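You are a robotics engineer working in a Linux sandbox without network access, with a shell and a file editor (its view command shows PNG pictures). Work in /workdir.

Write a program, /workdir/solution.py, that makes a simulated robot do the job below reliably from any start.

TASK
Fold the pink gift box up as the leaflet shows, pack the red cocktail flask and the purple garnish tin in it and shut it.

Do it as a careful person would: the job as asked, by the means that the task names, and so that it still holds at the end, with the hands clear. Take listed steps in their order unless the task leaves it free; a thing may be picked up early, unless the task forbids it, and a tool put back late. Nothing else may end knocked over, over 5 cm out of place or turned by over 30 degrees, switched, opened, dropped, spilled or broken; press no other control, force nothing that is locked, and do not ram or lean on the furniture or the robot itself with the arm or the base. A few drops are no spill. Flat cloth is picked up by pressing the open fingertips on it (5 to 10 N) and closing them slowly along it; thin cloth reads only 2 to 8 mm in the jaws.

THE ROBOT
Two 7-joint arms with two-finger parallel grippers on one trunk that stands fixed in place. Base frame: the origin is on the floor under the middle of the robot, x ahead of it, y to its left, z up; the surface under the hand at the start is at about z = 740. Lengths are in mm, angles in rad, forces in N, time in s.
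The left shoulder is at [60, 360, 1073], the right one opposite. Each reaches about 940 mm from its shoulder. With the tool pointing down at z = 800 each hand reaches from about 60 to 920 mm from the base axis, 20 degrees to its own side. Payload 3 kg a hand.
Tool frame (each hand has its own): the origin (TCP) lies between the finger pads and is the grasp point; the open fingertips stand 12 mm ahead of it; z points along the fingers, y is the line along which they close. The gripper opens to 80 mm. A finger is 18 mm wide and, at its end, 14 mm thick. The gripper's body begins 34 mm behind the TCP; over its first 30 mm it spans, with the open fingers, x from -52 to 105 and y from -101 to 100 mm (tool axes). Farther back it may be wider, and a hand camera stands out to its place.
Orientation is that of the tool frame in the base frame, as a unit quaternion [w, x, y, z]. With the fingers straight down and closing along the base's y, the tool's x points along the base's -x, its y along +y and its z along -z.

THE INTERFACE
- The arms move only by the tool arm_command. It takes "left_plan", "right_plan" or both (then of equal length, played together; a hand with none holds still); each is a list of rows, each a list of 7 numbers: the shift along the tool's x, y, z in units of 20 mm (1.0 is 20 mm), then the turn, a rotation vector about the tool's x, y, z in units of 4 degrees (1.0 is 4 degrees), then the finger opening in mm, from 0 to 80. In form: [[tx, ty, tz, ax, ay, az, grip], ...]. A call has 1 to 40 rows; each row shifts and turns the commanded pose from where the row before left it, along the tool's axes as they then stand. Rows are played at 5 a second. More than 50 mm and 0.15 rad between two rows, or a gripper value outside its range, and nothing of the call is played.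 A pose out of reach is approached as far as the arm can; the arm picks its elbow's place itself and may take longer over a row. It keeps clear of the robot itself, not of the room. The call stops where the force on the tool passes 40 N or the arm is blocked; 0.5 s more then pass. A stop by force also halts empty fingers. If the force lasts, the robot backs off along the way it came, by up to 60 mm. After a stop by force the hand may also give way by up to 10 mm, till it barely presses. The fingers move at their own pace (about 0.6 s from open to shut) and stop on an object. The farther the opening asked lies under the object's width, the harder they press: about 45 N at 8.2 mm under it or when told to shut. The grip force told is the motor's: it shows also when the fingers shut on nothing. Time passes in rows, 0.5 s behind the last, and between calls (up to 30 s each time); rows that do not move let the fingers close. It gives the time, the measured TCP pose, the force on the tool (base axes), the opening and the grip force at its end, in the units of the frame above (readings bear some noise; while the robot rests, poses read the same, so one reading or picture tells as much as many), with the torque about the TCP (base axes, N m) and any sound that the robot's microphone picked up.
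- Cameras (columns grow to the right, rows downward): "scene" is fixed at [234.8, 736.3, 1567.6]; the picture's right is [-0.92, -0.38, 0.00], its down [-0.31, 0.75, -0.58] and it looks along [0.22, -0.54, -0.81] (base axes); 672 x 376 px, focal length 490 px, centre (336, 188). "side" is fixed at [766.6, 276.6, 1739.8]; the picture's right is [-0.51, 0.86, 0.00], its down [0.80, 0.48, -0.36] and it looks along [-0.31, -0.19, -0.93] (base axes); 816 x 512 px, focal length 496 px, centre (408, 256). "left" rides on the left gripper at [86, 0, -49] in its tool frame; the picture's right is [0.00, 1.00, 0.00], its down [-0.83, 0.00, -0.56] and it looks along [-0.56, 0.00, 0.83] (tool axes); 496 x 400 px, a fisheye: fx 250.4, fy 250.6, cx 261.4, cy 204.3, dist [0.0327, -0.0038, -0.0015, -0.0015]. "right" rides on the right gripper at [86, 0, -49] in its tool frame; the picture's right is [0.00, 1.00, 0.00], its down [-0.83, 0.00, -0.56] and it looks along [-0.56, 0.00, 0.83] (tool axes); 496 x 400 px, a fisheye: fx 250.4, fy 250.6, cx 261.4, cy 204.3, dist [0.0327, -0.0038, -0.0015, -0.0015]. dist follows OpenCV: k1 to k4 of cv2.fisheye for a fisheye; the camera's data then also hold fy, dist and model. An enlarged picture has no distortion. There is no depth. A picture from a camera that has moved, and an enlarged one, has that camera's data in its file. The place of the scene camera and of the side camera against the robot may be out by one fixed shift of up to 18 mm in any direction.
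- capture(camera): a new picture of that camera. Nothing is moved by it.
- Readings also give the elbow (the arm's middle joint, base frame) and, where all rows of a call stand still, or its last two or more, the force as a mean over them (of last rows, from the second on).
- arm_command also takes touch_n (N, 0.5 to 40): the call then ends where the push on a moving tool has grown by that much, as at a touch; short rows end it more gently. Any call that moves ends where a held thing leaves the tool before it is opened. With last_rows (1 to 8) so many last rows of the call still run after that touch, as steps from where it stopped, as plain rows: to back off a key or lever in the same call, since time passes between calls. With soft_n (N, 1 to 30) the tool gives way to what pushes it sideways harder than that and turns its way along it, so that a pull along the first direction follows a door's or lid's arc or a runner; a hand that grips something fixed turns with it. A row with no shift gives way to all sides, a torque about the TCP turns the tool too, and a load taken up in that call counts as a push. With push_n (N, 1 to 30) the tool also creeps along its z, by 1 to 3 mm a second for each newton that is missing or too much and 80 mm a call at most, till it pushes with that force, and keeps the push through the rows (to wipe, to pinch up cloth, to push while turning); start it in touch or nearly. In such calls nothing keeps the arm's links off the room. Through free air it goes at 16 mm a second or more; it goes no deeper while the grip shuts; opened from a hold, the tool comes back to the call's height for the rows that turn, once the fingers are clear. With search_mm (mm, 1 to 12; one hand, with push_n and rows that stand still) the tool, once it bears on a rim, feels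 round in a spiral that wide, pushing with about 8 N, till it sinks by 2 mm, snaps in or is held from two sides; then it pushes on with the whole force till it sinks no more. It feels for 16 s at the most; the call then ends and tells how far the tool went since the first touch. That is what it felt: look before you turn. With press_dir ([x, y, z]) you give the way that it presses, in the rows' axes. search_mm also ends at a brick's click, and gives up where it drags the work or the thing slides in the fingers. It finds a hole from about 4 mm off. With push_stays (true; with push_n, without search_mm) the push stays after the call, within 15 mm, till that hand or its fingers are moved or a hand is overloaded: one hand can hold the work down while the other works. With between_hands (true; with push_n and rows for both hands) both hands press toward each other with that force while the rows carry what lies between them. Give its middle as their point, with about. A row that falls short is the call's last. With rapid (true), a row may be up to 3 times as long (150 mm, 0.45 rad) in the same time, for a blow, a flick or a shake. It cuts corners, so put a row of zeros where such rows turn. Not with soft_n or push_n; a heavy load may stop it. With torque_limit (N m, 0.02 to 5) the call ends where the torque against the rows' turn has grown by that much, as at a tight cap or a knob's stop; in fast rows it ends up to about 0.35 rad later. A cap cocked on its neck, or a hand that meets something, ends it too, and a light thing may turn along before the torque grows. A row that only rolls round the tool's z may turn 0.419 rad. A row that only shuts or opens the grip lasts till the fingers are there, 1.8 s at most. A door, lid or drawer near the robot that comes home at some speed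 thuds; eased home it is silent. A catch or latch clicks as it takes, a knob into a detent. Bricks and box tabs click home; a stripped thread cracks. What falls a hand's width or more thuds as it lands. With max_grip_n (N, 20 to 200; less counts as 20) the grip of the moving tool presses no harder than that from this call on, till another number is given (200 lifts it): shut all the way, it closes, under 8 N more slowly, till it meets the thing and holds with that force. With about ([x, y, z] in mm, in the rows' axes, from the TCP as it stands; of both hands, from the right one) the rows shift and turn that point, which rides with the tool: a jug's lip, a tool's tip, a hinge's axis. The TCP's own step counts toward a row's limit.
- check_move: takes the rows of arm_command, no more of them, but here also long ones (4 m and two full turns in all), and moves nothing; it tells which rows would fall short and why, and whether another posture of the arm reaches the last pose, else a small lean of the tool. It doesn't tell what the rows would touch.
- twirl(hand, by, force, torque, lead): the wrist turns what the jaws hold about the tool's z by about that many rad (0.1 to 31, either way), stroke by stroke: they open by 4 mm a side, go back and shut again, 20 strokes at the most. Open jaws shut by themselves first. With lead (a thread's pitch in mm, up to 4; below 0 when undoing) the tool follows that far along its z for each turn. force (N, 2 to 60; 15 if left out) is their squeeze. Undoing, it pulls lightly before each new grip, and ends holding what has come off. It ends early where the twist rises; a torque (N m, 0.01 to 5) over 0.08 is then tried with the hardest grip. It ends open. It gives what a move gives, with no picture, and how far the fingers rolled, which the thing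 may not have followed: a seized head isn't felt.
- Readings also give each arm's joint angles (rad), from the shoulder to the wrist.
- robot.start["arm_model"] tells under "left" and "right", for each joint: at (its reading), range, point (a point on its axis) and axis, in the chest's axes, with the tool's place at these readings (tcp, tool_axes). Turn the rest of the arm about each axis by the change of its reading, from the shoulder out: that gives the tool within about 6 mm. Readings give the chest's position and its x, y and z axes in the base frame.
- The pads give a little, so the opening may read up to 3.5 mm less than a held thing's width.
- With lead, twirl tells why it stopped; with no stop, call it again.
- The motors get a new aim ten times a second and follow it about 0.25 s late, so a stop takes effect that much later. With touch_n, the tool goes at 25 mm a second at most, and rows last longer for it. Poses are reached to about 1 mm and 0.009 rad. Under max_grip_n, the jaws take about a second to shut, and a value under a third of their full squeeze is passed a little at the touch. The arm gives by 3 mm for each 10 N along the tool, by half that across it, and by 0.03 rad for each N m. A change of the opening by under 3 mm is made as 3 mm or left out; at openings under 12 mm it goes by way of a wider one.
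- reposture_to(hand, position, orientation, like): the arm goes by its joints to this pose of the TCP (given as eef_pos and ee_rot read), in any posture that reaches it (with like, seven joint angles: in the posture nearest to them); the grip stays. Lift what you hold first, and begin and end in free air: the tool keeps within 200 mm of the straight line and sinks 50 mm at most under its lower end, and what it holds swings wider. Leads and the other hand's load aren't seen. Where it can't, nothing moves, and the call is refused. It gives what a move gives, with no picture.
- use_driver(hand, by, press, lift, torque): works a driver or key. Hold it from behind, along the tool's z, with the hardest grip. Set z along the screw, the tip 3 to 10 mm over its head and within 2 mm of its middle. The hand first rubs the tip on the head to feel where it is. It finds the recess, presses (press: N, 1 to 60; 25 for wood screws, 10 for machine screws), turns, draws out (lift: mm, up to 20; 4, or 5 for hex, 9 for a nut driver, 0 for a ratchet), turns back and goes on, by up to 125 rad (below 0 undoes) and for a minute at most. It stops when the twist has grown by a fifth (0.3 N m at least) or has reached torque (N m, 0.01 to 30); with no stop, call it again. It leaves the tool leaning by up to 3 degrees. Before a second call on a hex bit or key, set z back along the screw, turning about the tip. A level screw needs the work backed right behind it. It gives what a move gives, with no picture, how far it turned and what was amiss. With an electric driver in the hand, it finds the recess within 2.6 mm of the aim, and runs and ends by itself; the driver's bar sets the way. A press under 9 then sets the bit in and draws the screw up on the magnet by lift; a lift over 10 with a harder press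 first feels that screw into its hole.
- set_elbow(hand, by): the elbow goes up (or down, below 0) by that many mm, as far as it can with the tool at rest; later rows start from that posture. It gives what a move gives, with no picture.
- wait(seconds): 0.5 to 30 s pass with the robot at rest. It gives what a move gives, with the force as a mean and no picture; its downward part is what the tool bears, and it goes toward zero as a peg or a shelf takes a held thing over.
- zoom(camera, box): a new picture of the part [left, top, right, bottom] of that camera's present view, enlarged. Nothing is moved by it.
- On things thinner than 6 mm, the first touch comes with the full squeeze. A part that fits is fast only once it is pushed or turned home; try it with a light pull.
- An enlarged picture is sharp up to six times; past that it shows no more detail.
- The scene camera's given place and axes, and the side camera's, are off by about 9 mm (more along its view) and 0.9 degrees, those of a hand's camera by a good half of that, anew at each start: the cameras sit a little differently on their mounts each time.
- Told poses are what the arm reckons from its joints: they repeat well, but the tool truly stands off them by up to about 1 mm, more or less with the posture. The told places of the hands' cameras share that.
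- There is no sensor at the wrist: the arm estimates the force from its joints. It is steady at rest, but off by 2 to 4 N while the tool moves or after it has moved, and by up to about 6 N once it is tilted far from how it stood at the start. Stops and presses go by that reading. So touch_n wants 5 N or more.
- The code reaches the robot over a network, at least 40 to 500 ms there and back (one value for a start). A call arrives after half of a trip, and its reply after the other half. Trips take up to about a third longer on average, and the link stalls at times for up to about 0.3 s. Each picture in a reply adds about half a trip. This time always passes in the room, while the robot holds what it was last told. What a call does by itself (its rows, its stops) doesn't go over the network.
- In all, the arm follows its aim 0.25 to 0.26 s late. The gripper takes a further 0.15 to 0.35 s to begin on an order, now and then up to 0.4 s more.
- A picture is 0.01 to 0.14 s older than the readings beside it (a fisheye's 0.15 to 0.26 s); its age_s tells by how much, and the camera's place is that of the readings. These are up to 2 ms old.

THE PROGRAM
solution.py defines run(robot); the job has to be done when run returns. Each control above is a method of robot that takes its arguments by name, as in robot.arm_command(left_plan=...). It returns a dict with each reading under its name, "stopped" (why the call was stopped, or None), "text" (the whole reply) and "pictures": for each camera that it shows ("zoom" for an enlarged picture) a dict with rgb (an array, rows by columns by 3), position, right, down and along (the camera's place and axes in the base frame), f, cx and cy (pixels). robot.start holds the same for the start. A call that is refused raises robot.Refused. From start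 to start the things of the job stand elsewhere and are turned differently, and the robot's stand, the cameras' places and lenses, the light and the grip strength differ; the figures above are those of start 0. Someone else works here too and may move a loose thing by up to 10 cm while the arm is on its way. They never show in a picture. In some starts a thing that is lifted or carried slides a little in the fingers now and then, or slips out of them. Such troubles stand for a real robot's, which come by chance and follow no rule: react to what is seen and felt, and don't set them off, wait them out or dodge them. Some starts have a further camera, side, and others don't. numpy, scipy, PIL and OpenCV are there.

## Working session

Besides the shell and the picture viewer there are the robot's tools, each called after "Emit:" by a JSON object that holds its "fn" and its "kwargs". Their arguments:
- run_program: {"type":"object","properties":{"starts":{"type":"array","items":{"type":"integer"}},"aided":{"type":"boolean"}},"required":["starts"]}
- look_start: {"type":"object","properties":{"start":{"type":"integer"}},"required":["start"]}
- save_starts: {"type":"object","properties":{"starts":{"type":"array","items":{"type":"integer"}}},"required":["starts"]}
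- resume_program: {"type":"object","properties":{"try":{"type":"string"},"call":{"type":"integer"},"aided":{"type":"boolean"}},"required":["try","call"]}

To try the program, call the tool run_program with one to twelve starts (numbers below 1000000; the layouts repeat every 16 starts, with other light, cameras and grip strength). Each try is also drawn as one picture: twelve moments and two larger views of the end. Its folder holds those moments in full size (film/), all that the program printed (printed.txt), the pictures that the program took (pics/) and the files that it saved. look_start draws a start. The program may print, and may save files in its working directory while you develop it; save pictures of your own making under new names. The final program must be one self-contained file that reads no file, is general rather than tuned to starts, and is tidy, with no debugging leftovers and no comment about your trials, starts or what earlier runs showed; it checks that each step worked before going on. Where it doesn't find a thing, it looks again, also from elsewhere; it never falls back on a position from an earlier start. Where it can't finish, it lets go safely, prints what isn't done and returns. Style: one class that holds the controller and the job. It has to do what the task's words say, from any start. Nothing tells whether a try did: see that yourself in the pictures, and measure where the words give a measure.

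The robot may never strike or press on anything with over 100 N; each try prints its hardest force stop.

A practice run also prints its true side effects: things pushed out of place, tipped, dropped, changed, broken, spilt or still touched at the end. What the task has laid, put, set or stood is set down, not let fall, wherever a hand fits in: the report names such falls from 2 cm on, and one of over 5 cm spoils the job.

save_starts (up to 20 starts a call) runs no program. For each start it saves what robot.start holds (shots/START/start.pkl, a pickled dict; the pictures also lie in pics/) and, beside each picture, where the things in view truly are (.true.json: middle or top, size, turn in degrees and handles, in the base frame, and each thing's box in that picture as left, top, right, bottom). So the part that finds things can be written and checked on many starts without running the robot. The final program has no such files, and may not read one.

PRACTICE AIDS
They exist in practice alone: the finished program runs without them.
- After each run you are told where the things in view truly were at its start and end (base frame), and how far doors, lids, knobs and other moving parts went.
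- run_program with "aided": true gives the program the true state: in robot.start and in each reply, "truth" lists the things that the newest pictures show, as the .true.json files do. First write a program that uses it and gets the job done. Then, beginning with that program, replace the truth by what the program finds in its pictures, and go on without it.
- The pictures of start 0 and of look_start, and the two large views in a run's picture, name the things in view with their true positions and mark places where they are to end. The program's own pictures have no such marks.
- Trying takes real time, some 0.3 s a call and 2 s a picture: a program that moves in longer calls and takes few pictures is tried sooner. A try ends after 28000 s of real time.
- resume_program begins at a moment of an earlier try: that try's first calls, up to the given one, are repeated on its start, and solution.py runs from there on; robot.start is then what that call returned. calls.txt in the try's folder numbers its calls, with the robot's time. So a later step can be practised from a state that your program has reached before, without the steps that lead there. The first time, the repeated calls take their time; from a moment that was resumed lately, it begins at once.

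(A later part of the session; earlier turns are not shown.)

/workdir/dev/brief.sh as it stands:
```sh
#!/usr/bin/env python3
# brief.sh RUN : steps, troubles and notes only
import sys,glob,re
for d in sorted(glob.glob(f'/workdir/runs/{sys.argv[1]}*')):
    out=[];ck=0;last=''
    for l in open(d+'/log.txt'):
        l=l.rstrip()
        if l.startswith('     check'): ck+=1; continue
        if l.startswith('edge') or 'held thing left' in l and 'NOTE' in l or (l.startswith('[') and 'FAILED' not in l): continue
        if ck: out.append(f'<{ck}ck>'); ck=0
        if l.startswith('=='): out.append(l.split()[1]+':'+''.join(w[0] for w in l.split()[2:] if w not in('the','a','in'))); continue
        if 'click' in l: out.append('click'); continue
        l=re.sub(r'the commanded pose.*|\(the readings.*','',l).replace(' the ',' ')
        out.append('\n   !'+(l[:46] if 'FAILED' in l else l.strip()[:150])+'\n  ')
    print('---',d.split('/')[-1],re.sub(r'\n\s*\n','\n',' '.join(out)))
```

Emit:
{"fn": "run_program", "kwargs": {"starts": [33,38,40,45], "aided": true}}

```text
start 33: the program ran to its end; ended at 859 s after 536 calls; force stops 0; side effects: none; picture: runs/050_start33/film.png
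truly, at the start (base frame, mm): pink gift box middle [545.0, 201.0, 741.0], turned -163.0 degrees; red cocktail flask middle [483.0, -146.0, 749.0], turned 141.0 degrees; pink gift box inside top [546.0, 199.0, 743.0], turned -163.0 degrees; purple garnish tin middle [730.0, -186.0, 748.0], turned -81.0 degrees; pink gift box front wall middle [515.0, 305.0, 741.0], turned to -0.0 degrees (shut 90.0, open 0.0); pink gift box wall top middle [506.0, 333.0, 741.0], turned to -0.0 degrees (shut 90.0, open 0.0); pink gift box inner wall middle [498.0, 362.0, 741.0], turned to -0.0 degrees (shut 90.0, open 0.0); pink gift box right front ear middle [416.0, 275.0, 741.0], turned to -0.0 degrees (shut 90.0, open 0.0); pink gift box left front ear middle [614.0, 333.0, 741.0], turned to -0.0 degrees (shut 90.0, open 0.0); pink gift box right side middle [446.0, 172.0, 741.0], turned to -0.0 degrees (shut 90.0, open 0.0); pink gift box lid flap middle [634.0, -96.0, 741.0], turned to 0.0 degrees (shut 90.0, open 0.0); pink gift box left side middle [644.0, 230.0, 741.0], turned to -0.0 degrees (shut 90.0, open 0.0); pink gift box right lid wing middle [518.0, -31.0, 741.0], turned to 0.0 degrees (shut 90.0, open 0.0); pink gift box back wall middle [576.0, 97.0, 741.0], turned to -0.0 degrees (shut 90.0, open 0.0); pink gift box lid middle [606.0, -2.0, 741.0], turned to 0.0 degrees (shut 90.0, open 0.0); pink gift box right back ear middle [477.0, 68.0, 741.0], turned to 0.0 degrees (shut 90.0, open 0.0)
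truly, at the end (base frame, mm): pink gift box middle [506.0, 178.0, 741.0], turned 179.0 degrees; pink gift box inside top [506.0, 176.0, 743.0], turned 179.0 degrees; purple garnish tin middle [502.0, 137.0, 751.0], turned -173.0 degrees; pink gift box wall top middle [507.0, 256.0, 795.0], turned to 89.6 degrees (shut 90.0, open 0.0); pink gift box right front ear middle [460.0, 257.0, 768.0], turned to 89.6 degrees (shut 90.0, open 0.0); pink gift box front wall middle [507.0, 260.0, 768.0], turned to 89.5 degrees (shut 90.0, open 0.0); pink gift box lid flap middle [507.0, 249.0, 773.0], turned to 88.6 degrees (shut 90.0, open 0.0); pink gift box inner wall middle [507.0, 253.0, 768.0], turned to 89.7 degrees (shut 90.0, open 0.0); pink gift box left front ear middle [554.0, 256.0, 768.0], turned to 89.6 degrees (shut 90.0, open 0.0); pink gift box right back ear middle [457.0, 100.0, 768.0], turned to 89.5 degrees (shut 90.0, open 0.0); pink gift box back wall middle [504.0, 96.0, 768.0], turned to 88.6 degrees (shut 90.0, open 0.0); red oak chip tin middle [495.0, 770.0, 763.0], turned -90.0 degrees; pink gift box left back ear middle [552.0, 99.0, 768.0], turned to 89.5 degrees (shut 90.0, open 0.0); pink gift box lid middle [505.0, 172.0, 795.0], turned to 91.3 degrees (shut 90.0, open 0.0); pink gift box right lid wing middle [433.0, 176.0, 774.0], turned to 88.2 degrees (shut 90.0, open 0.0); pink gift box right side middle [429.0, 179.0, 768.0], turned to 90.1 degrees (shut 90.0, open 0.0)
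truly, parts that move: pink gift box front wall turns from 90 (shut) to 0 (open) degrees: -0 at the start, -2.1 to 91.2 on the way, 89.5 at the end; pink gift box wall top turns from 90 (shut) to 0 (open) degrees: -0 at the start, -0.5 to 97.8 on the way, 89.6 at the end; pink gift box inner wall turns from 90 (shut) to 0 (open) degrees: -0 at the start, -0.4 to 102.6 on the way, 89.7 at the end; pink gift box right front ear turns from 90 (shut) to 0 (open) degrees: -0 at the start, -0 to 140.7 on the way, 89.6 at the end; pink gift box left front ear turns from 90 (shut) to 0 (open) degrees: -0 at the start, -0.8 to 140.3 on the way, 89.6 at the end; pink gift box right side turns from 90 (shut) to 0 (open) degrees: -0 at the start, -0 to 127.5 on the way, 90.1 at the end; pink gift box lid flap turns from 90 (shut) to 0 (open) degrees: 0 at the start, -9.5 to 117.7 on the way, 88.6 at the end; pink gift box left side turns from 90 (shut) to 0 (open) degrees: -0 at the start, -0 to 134.8 on the way, 89.2 at the end

start 38: the program ran to its end; ended at 876 s after 533 calls; force stops 0; side effects: none; picture: runs/050_start38/film.png
truly, at the start (base frame, mm): pink gift box middle [531.0, 234.0, 741.0], turned 163.0 degrees; red cocktail flask middle [584.0, -161.0, 749.0], turned 16.0 degrees; pink gift box inside top [531.0, 232.0, 743.0], turned 163.0 degrees; purple garnish tin middle [465.0, -154.0, 748.0], turned -42.0 degrees; pink gift box right side middle [433.0, 264.0, 741.0], turned to -0.0 degrees (shut 90.0, open 0.0); pink gift box right front ear middle [464.0, 367.0, 741.0], turned to -0.0 degrees (shut 90.0, open 0.0); pink gift box front wall middle [563.0, 337.0, 741.0], turned to -0.0 degrees (shut 90.0, open 0.0); pink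 gift box wall top middle [572.0, 366.0, 741.0], turned to -0.0 degrees (shut 90.0, open 0.0); pink gift box left lid wing middle [556.0, 1.0, 741.0], turned to 0.0 degrees (shut 90.0, open 0.0); pink gift box inner wall middle [581.0, 394.0, 741.0], turned to -0.0 degrees (shut 90.0, open 0.0); pink gift box right back ear middle [401.0, 161.0, 741.0], turned to 0.0 degrees (shut 90.0, open 0.0); pink gift box back wall middle [499.0, 130.0, 741.0], turned to -0.0 degrees (shut 90.0, open 0.0); pink gift box left side middle [630.0, 203.0, 741.0], turned to -0.0 degrees (shut 90.0, open 0.0); pink gift box left front ear middle [661.0, 306.0, 741.0], turned to -0.0 degrees (shut 90.0, open 0.0); pink gift box lid flap middle [440.0, -62.0, 741.0], turned to 0.0 degrees (shut 90.0, open 0.0); pink gift box left back ear middle [598.0, 100.0, 741.0], turned to 0.0 degrees (shut 90.0, open 0.0)
truly, at the end (base frame, mm): pink gift box middle [492.0, 177.0, 741.0], turned 179.0 degrees; red cocktail flask middle [489.0, 198.0, 752.0], turned -91.0 degrees; pink gift box inside top [492.0, 175.0, 743.0], turned 179.0 degrees; purple garnish tin middle [489.0, 138.0, 751.0], turned -133.0 degrees; pink gift box wall top middle [494.0, 256.0, 795.0], turned to 89.9 degrees (shut 90.0, open 0.0); pink gift box right front ear middle [446.0, 256.0, 768.0], turned to 89.6 degrees (shut 90.0, open 0.0); pink gift box front wall middle [494.0, 259.0, 768.0], turned to 89.5 degrees (shut 90.0, open 0.0); pink gift box inner wall middle [494.0, 252.0, 768.0], turned to 89.4 degrees (shut 90.0, open 0.0); pink gift box lid flap middle [494.0, 247.0, 771.0], turned to 87.0 degrees (shut 90.0, open 0.0); pink gift box left front ear middle [541.0, 255.0, 768.0], turned to 89.6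 degrees (shut 90.0, open 0.0); pink gift box back wall middle [490.0, 94.0, 768.0], turned to 87.6 degrees (shut 90.0, open 0.0); pink gift box right back ear middle [443.0, 100.0, 768.0], turned to 89.5 degrees (shut 90.0, open 0.0); red oak chip tin middle [495.0, 770.0, 763.0], turned -90.0 degrees; pink gift box left back ear middle [538.0, 98.0, 768.0], turned to 89.5 degrees (shut 90.0, open 0.0); pink gift box lid middle [492.0, 170.0, 794.0], turned to 92.8 degrees (shut 90.0, open 0.0); blue almond dish middle [600.0, 765.0, 754.0], turned -90.0 degrees
truly, parts that move: pink gift box right side turns from 90 (shut) to 0 (open) degrees: -0 at the start, -0 to 126.5 on the way, 89.9 at the end; pink gift box right front ear turns from 90 (shut) to 0 (open) degrees: -0 at the start, -0 to 139.2 on the way, 89.6 at the end; pink gift box front wall turns from 90 (shut) to 0 (open) degrees: -0 at the start, -1.4 to 91.2 on the way, 89.5 at the end; pink gift box wall top turns from 90 (shut) to 0 (open) degrees: -0 at the start, -0.3 to 98 on the way, 89.9 at the end; pink gift box left lid wing turns from 90 (shut) to 0 (open) degrees: 0 at the start, 0 to 152.5 on the way, 90.9 at the end; pink gift box inner wall turns from 90 (shut) to 0 (open) degrees: -0 at the start, -0.1 to 110.5 on the way, 89.4 at the end; pink gift box right back ear turns from 90 (shut) to 0 (open) degrees: 0 at the start, 0 to 140.1 on the way, 89.5 at the end; pink gift box back wall turns from 90 (shut) to 0 (open) degrees: -0 at the start, -1.1 to 90.5 on the way, 87.6 at the end

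start 40: the program ran to its end; ended at 1071 s after 653 calls; force stops 0; side effects: none; picture: runs/050_start40/film.png
truly, at the start (base frame, mm): pink gift box middle [571.0, 160.0, 741.0], turned -150.0 degrees; red cocktail flask middle [535.0, -191.0, 749.0], turned -138.0 degrees; pink gift box inside top [572.0, 158.0, 743.0], turned -150.0 degrees; purple garnish tin middle [853.0, -189.0, 748.0], turned 52.0 degrees; pink gift box lid flap middle [727.0, -107.0, 741.0], turned to 0.0 degrees (shut 90.0, open 0.0); pink gift box right lid wing middle [599.0, -72.0, 741.0], turned to 0.0 degrees (shut 90.0, open 0.0); pink gift box front wall middle [516.0, 253.0, 741.0], turned to -0.0 degrees (shut 90.0, open 0.0); pink gift box wall top middle [501.0, 279.0, 741.0], turned to -0.0 degrees (shut 90.0, open 0.0); pink gift box right front ear middle [428.0, 201.0, 741.0], turned to -0.0 degrees (shut 90.0, open 0.0); pink gift box right side middle [482.0, 108.0, 741.0], turned to -0.0 degrees (shut 90.0, open 0.0); pink gift box inner wall middle [486.0, 305.0, 741.0], turned to -0.0 degrees (shut 90.0, open 0.0); pink gift box lid middle [677.0, -22.0, 741.0], turned to 0.0 degrees (shut 90.0, open 0.0); pink gift box left front ear middle [606.0, 305.0, 741.0], turned to -0.0 degrees (shut 90.0, open 0.0); pink gift box left side middle [660.0, 212.0, 741.0], turned to -0.0 degrees (shut 90.0, open 0.0); pink gift box back wall middle [625.0, 66.0, 741.0], turned to -0.0 degrees (shut 90.0, open 0.0); pink gift box right back ear middle [536.0, 15.0, 741.0], turned to 0.0 degrees (shut 90.0, open 0.0)
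truly, at the end (base frame, mm): pink gift box middle [503.0, 180.0, 741.0], turned -179.0 degrees; red cocktail flask middle [499.0, 200.0, 752.0], turned -89.0 degrees; pink gift box inside top [503.0, 178.0, 743.0], turned -179.0 degrees; purple garnish tin middle [502.0, 139.0, 751.0], turned -77.0 degrees; pink gift box wall top middle [501.0, 258.0, 795.0], turned to 89.2 degrees (shut 90.0, open 0.0); pink gift box right front ear middle [454.0, 257.0, 768.0], turned to 89.6 degrees (shut 90.0, open 0.0); pink gift box front wall middle [501.0, 261.0, 768.0], turned to 89.5 degrees (shut 90.0, open 0.0); pink gift box inner wall middle [501.0, 254.0, 768.0], turned to 90.0 degrees (shut 90.0, open 0.0); pink gift box lid flap middle [502.0, 250.0, 771.0], turned to 87.0 degrees (shut 90.0, open 0.0); pink gift box left front ear middle [549.0, 259.0, 768.0], turned to 89.6 degrees (shut 90.0, open 0.0); pink gift box right back ear middle [457.0, 100.0, 768.0], turned to 89.5 degrees (shut 90.0, open 0.0); pink gift box back wall middle [505.0, 97.0, 768.0], turned to 87.6 degrees (shut 90.0, open 0.0); red oak chip tin middle [495.0, 770.0, 763.0], turned -90.0 degrees; pink gift box left back ear middle [552.0, 102.0, 768.0], turned to 89.5 degrees (shut 90.0, open 0.0); pink gift box lid middle [503.0, 172.0, 794.0], turned to 92.8 degrees (shut 90.0, open 0.0); blue almond dish middle [600.0, 765.0, 754.0], turned -90.0 degrees
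truly, parts that move: pink gift box lid flap turns from 90 (shut) to 0 (open) degrees: 0 at the start, -9.3 to 113.9 on the way, 87 at the end; pink gift box right lid wing turns from 90 (shut) to 0 (open) degrees: 0 at the start, -0.2 to 150.2 on the way, 89.5 at the end; pink gift box front wall turns from 90 (shut) to 0 (open) degrees: -0 at the start, -1.2 to 91.2 on the way, 89.5 at the end; pink gift box wall top turns from 90 (shut) to 0 (open) degrees: -0 at the start, -0.2 to 97.9 on the way, 89.2 at the end; pink gift box right front ear turns from 90 (shut) to 0 (open) degrees: -0 at the start, -0 to 136.5 on the way, 89.6 at the end; pink gift box right side turns from 90 (shut) to 0 (open) degrees: -0 at the start, -0 to 126.5 on the way, 89.7 at the end; pink gift box inner wall turns from 90 (shut) to 0 (open) degrees: -0 at the start, -0.1 to 101.4 on the way, 90 at the end; pink gift box lid turns from 90 (shut) to 0 (open) degrees: 0 at the start, -0.3 to 92.8 on the way, 92.8 at the end

start 45: the program ran to its end; ended at 807 s after 499 calls; force stops 0; side effects: none; picture: runs/050_start45/film.png
truly, at the start (base frame, mm): pink gift box middle [521.0, 226.0, 741.0], turned 153.0 degrees; red cocktail flask middle [493.0, -211.0, 749.0], turned -21.0 degrees; pink gift box inside top [520.0, 224.0, 743.0], turned 153.0 degrees; purple garnish tin middle [743.0, -183.0, 748.0], turned -46.0 degrees; pink gift box right front ear middle [477.0, 368.0, 741.0], turned to -0.0 degrees (shut 90.0, open 0.0); pink gift box front wall middle [570.0, 323.0, 741.0], turned to -0.0 degrees (shut 90.0, open 0.0); pink gift box wall top middle [583.0, 349.0, 741.0], turned to -0.0 degrees (shut 90.0, open 0.0); pink gift box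 right side middle [429.0, 272.0, 741.0], turned to -0.0 degrees (shut 90.0, open 0.0); pink gift box inner wall middle [596.0, 376.0, 741.0], turned to -0.0 degrees (shut 90.0, open 0.0); pink gift box left lid wing middle [508.0, -8.0, 741.0], turned to 0.0 degrees (shut 90.0, open 0.0); pink gift box left front ear middle [661.0, 276.0, 741.0], turned to -0.0 degrees (shut 90.0, open 0.0); pink gift box left side middle [614.0, 180.0, 741.0], turned to -0.0 degrees (shut 90.0, open 0.0); pink gift box right back ear middle [381.0, 176.0, 741.0], turned to 0.0 degrees (shut 90.0, open 0.0); pink gift box back wall middle [473.0, 129.0, 741.0], turned to -0.0 degrees (shut 90.0, open 0.0); pink gift box lid flap middle [383.0, -51.0, 741.0], turned to 0.0 degrees (shut 90.0, open 0.0); leaflet middle [786.0, 434.0, 873.0], turned -86.0 degrees
truly, at the end (base frame, mm): pink gift box middle [451.0, 167.0, 741.0], turned 179.0 degrees; red cocktail flask middle [446.0, 189.0, 752.0], turned -91.0 degrees; pink gift box inside top [451.0, 165.0, 743.0], turned 179.0 degrees; purple garnish tin middle [449.0, 133.0, 751.0], turned -137.0 degrees; red oak chip tin middle [445.0, 720.0, 763.0], turned -90.0 degrees; pink gift box wall top middle [452.0, 246.0, 795.0], turned to 90.0 degrees (shut 90.0, open 0.0); pink gift box front wall middle [452.0, 249.0, 768.0], turned to 89.5 degrees (shut 90.0, open 0.0); blue almond dish middle [550.0, 715.0, 754.0], turned -90.0 degrees; pink gift box lid flap middle [452.0, 237.0, 776.0], turned to 88.4 degrees (shut 90.0, open 0.0); pink gift box back wall middle [450.0, 84.0, 768.0], turned to 87.5 degrees (shut 90.0, open 0.0); pink gift box right front ear middle [404.0, 246.0, 768.0], turned to 89.6 degrees (shut 90.0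, open 0.0); pink gift box inner wall middle [452.0, 242.0, 768.0], turned to 89.2 degrees (shut 90.0, open 0.0); pink gift box left front ear middle [499.0, 245.0, 768.0], turned to 89.6 degrees (shut 90.0, open 0.0); pink gift box right back ear middle [403.0, 89.0, 768.0], turned to 89.5 degrees (shut 90.0, open 0.0); pink gift box left back ear middle [497.0, 88.0, 768.0], turned to 89.4 degrees (shut 90.0, open 0.0); leaflet middle [786.0, 434.0, 873.0], turned -86.0 degrees
truly, parts that move: pink gift box right front ear turns from 90 (shut) to 0 (open) degrees: -0 at the start, -0 to 135.4 on the way, 89.6 at the end; pink gift box front wall turns from 90 (shut) to 0 (open) degrees: -0 at the start, -1 to 91.2 on the way, 89.5 at the end; pink gift box wall top turns from 90 (shut) to 0 (open) degrees: -0 at the start, -0.1 to 97.6 on the way, 90 at the end; pink gift box right side turns from 90 (shut) to 0 (open) degrees: -0 at the start, -0 to 126.3 on the way, 89.7 at the end; pink gift box inner wall turns from 90 (shut) to 0 (open) degrees: -0 at the start, -0 to 106.2 on the way, 89.2 at the end; pink gift box left lid wing turns from 90 (shut) to 0 (open) degrees: 0 at the start, 0 to 150.6 on the way, 89.8 at the end; pink gift box left front ear turns from 90 (shut) to 0 (open) degrees: -0 at the start, -0 to 138.1 on the way, 89.6 at the end; pink gift box left side turns from 90 (shut) to 0 (open) degrees: -0 at the start, -0 to 132.3 on the way, 89.2 at the end
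```

```bash
cd /workdir && dev/brief.sh 050
```

```text
--- 050_start33 #0:st #20:mr #54:rns #80:rfs #119:ssu #159:ffe #177:ffe #186:fbe #232:fbe #240:rfw #266:lfw click #297:mr #305:cw #331:cw #377:cf #400:rbw #433:pf #461:pt #491:sl 
   !The box is folded, packed and shut.
   !END 858.6 T(506,178,89) fr90 ri90 in90 ba89 li91 fl89 w+88 fe+90 be+90 fe-90 be-90
  
--- 050_start38 #0:st #20:mr #90:rns #116:rfs #159:ssu #199:ffe #217:ffe #226:fbe #250:fbe #258:rfw #284:lfw click #315:mr #323:cw #349:cw #374:cf #397:rbw #430:pf #457:pt #487:sl 
   !The box is folded, packed and shut.
   !END 876.3 T(492,177,89) fr90 ri90 in89 ba88 li93 fl87 fe+90 be+90 fe-90 be-90
  
--- 050_start40 #0:st #20:mr <12ck> #106:rns #133:rfs #175:ssu #215:ffe #233:ffe #242:fbe #266:fbe #274:rfw #300:lfw click #331:mr #338:cw #363:cw #409:cf #432:rbw #465:pf #493:pt 
   !NOTE #507 travel/deliver: heard: thud
   !pack tin: stopped in row 11 (right hand): held thing left tool;
   #609:sl 
   !The box is folded, packed and shut.
   !END 1071.2 T(503,180,91) fr90 ri89 in90 ba88 li93 fl87 fe+90 be+90 fe-90 be-90
  
--- 050_start45 #0:st #20:mr #55:rns #79:rfs #121:ssu #161:ffe #179:ffe #188:fbe #212:fbe #220:rfw #247:lfw click #279:mr #287:cw #314:cw #339:cf #362:rbw #395:pf #423:pt #454:sl 
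   !The box is folded, packed and shut.
   !END 806.7 T(451,167,89) fr90 ri90 in89 ba88 fl88 fe+90 be+90 fe-90 be-89
  
```

```bash
cd /workdir; ls runs | tail -20; wc -l src/*.py solution.py
```

```text
045_start35
045_start39
045_start41
046_start41
047_start32
047_start35
047_start39
047_start44
048_start32
048_start35
048_start39
048_start44
049_start32
049_start33
049_start35
049_start39
050_start33
050_start38
050_start40
050_start45
    24 src/a2_init.py
   151 src/a_head.py
    47 src/b2_things.py
   246 src/b_see.py
   297 src/c_move.py
   464 src/d_hold.py
   368 src/e_job.py
  1681 solution.py
  3278 total
```

```bash
cd /workdir; cat src/a_head.py src/a2_init.py
```

```text
"""Fold the pink gift box, pack the flask and the tin, and shut the lid.

Box axes: u runs from the lid end to the front, v across it, z up; the origin
is the middle of the base, on the table. Lengths are in mm, angles in degrees.
"""
from contextlib import suppress
from itertools import islice, product

import cv2
import numpy as np
from scipy.spatial.distance import cdist
from scipy.spatial.transform import Rotation

TABLE = 740.0
UP = np.array([0.0, 0.0, 1.0])
DOWN = np.diag([-1.0, 1.0, -1.0])   # fingers down, camera toward the robot
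HANDS = ('left', 'right')
OTHER = {'left': 'right', 'right': 'left'}
SHOULDER = {'left': np.array([60.0, 360.0]), 'right': np.array([60.0, -360.0])}
PARK = {'left': np.array([450.0, 500.0, 1040.0]), 'right': np.array([440.0, -170.0, 1040.0])}
LOOKOUT = {'left': np.array([440.0, 400.0, 1040.0]), 'right': PARK['right']}
ELBOW_OUT = {'left': 0.3, 'right': 0.1}     # the third joint's angle (rad) at which the arms have most room
CRAMPED, REACH = 345.0, 785.0       # an upright hand works between these distances from its shoulder

TIP = 12.0                          # fingertips ahead of the TCP
PAD_HALF = 8.8                      # half the width of a fingertip
PAD_THICK = 14.3
HAND_BLOCKS = (((-26, 26), (-101, 101), (-95, -34)),    # body, camera and wrist, in the tool's axes
               ((26, 105), (-20, 20), (-70, -34)), ((-40, 40), (-40, 40), (-240, -95)))
CARD_HALF = 1.4                     # half the thickness of the card
CREASE_Z = 1.5                      # creases above the table

WALL = 53.0                         # from the foot crease to the top of a wall
SIDE_V, EAR_U, END_U = 76.5, 78.2, 81.5
LID, WING_V, WING, FLAP = 153.0, 72.3, 44.0, 43.8
FLAP_U = -END_U - WALL - LID
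POSE = ('x', 'y', 'yaw')
MOUNT = {(hand, k): 6.0 if k < 3 else 0.6 for hand in HANDS for k in range(6)}   # how far a camera may be out

THINGS = {'flask': (52.0, 90.0), 'tin': (52.0, 52.0)}   # width and length of the body
THING_HEIGHT = 18.0
LOW_GRIP, HIGH_GRIP = 3.0, 8.7      # fingertips above the table; a high grip keeps the hand above the box's walls
LEANS = (0, 15, 25, 35, 45)         # a hand that leans reaches farther
LEEWAY = 28.0                       # what the fingers need beside the card
CAP = 19.0                          # of the flask, beyond its body

AREA = ((200.0, 1100.0), (-700.0, 850.0))   # where things are looked for
CELL, FINE_CELL = 5.0, 2.0
MAP_ORIGIN = np.array([340.0, 140.0])       # the base's middle in the map of panels
EDGE_NOISE = 2.0                            # pixels
EDGE_ON = 0.15                              # a panel seen under a flatter angle (rad) shows no pink


def rot(axis, degrees):
    """Rotation matrix about an axis."""
    axis = np.asarray(axis, float)
    return cv2.Rodrigues(axis * (np.radians(degrees) / np.linalg.norm(axis)))[0]


def unit(degrees):
    """Unit vector in a plane."""
    return np.array([np.cos(np.radians(degrees)), np.sin(np.radians(degrees))])


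def upright(heading):
    """Turn of a tool that points down with its camera toward a heading."""
    return rot(UP, heading + 180) @ DOWN


def ramp(value, low, high):
    """0 at low, 1 at high and level beyond them."""
    return np.clip((value - low) / (high - low), 0, 1)


def part(kind, sign):
    """Name of the panel of a pair that lies on the given side of v."""
    return kind + ('+' if sign > 0 else '-')


def blank_panels():
    """The flat blank: name -> (parent, point on the crease, way out, outline).

    The side of an outline that closes it, last corner to first, is its crease.
    """
    def both(half):
        return half + [(u, -v) for u, v in half[::-1]]

    panels = {
        'base': (None, None, None, both([(-81.5, 76.5), (81.5, 76.5)])),
        'front': ('base', (81.5, 0), (1, 0), both([(81.5, 77.8), (134.5, 77.8)])),
        'rim': ('front', (134.5, 0), (1, 0), both([(134.5, 75.0), (141.3, 75.0)])),
        'inner': ('rim', (141.3, 0), (1, 0), both(
            [(141.3, 73.8), (191.4, 70.8), (191.4, 59), (194.4, 57), (194.4, 26), (191.4, 24)])),
        'back': ('base', (-81.5, 0), (-1, 0), both([(-81.5, 76.3), (-134.5, 76.3)])),
        'lid': ('back', (-134.5, 0), (-1, 0), both([(-134.5, 73.0), (-288.3, 73.0)])),
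        'flap': ('lid', (-288.0, 0), (-1, 0), both([(-288.3, 67), (-332.1, 55.3)])),
    }
    side = [(-78.2, 76.5), (-78.2, 129.3), (78.2, 129.3), (78.2, 76.5)]
    wing = [(-141.8, 72.3), (-143.8, 81), (-150.2, 90), (-160.3, 99), (-174, 108),
            (-190, 116.3), (-263.8, 116.3), (-281, 72.3)]
    for sv in (1, -1):
        panels[part('side', sv)] = ('base', (0, sv * SIDE_V), (0, sv), [(u, sv * v) for u, v in side])
        panels[part('wing', sv)] = ('lid', (0, sv * WING_V), (0, sv), [(u, sv * v) for u, v in wing])
        for su, kind, end in ((1, 'front ear', 137.3), (-1, 'back ear', 139.0)):
            ear = [(78.2, 79.5), (end, 79.5), (end, 117.3), (end - 19.8, 127.5), (78.2, 127.5)]
            panels[part(kind, sv)] = (part('side', sv), (su * EAR_U, 0), (su, 0),
                                      [(su * u, sv * v) for u, v in ear])
    return panels


def outline_samples(panels, spacing=7.0):
    """Points along all outlines, with their tangents and outward normals.

    'kind' is 0 at a corner, 1 on a crease, 2 on a cut edge and 3 in a tab slot.
    """
    rows = []
    for index, (parent, _, _, outline) in enumerate(panels.values()):
        corners = np.array(outline, float)
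        winding = np.sign(cv2.contourArea(corners.astype(np.float32), True))
        for k, start in enumerate(corners):
            step = corners[(k + 1) % len(corners)] - start
            length = np.linalg.norm(step)
            along = step / length
            out = winding * np.array([along[1], -along[0]])
            joined = any(p[0] == list(panels)[index] and out @ p[2] > 0.99 for p in panels.values())
            kind = 1 if joined or parent is None or k == len(corners) - 1 else 2
            count = int(round(length / spacing))
            rows.append([*start, *along, *out, index, 0])
            rows += [[*(start + step * (j + 0.5) / count), *along, *out, index, kind] for j in range(count)]
    rows += [[74.5, sv * v, 0, 1, 1, 0, 0, 3] for sv in (1, -1) for v in np.arange(28, 57, spacing)]
    rows = np.array(rows)

    def spatial(first):
        return np.column_stack([rows[:, first:first + 2], np.zeros(len(rows))])
    return {'at': spatial(0), 'along': spatial(2), 'out': spatial(4),
            'panel': rows[:, 6].astype(int), 'kind': rows[:, 7].astype(int)}


PANELS = blank_panels()
SAMPLES = outline_samples(PANELS)
OPEN_BOX = {**dict.fromkeys(PANELS, 90.0), 'back': 40.0, 'lid': 0.0, 'flap': 50.0}    # as it stands to be packed
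RINGS = [np.flatnonzero((SAMPLES['panel'] == i) & (SAMPLES['kind'] < 3)) for i in range(len(PANELS))]


def read(image, pixels):
    """Values of an image at sub-pixel places; zero outside of it."""
    grid = (np.asarray(pixels, np.float32) - 0.5).reshape(-1, pixels.shape[-2], 2)
    values = cv2.remap(image, grid[..., 0], grid[..., 1], cv2.INTER_LINEAR)
    return values.reshape(pixels.shape[:-1] + image.shape[2:])


class GiftBoxJob:
    """Sees with the two hand cameras, moves both arms and does the job step by step.

    One hand holds the card while the other folds a panel. Card springs back, so
    panels are bent past their place and held there for a while.
    """

    def __init__(self, robot):
        self.robot = robot
        self.reading = robot.start
        self.aim = {hand: self.pose(hand) for hand in HANDS}
        self.opening = {hand: float(np.clip(self.reading[hand + '_gripper_width'], 0, 80)) for hand in HANDS}
        self.home = {}              # each arm's joint angles at its place of rest
        self.holder = None          # the hand that holds the card
        self.pinching = False       # whether it does so by the near side wall, or by pressing
        self.clicks = self.tries = 0
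        self.cast = {}              # the table's colour in each camera
        self.state = dict.fromkeys([*POSE, *PANELS, *MOUNT], 0.0)
        self.edge = self.table_end = self.station = None
        self.things = {}
        self.panel_map = np.zeros((280, 540), np.float32)
        for index, panel in enumerate(PANELS.values()):
            cv2.fillPoly(self.panel_map, [np.rint(panel[3] + MAP_ORIGIN - 0.5).astype(np.int32)], index + 1)
```

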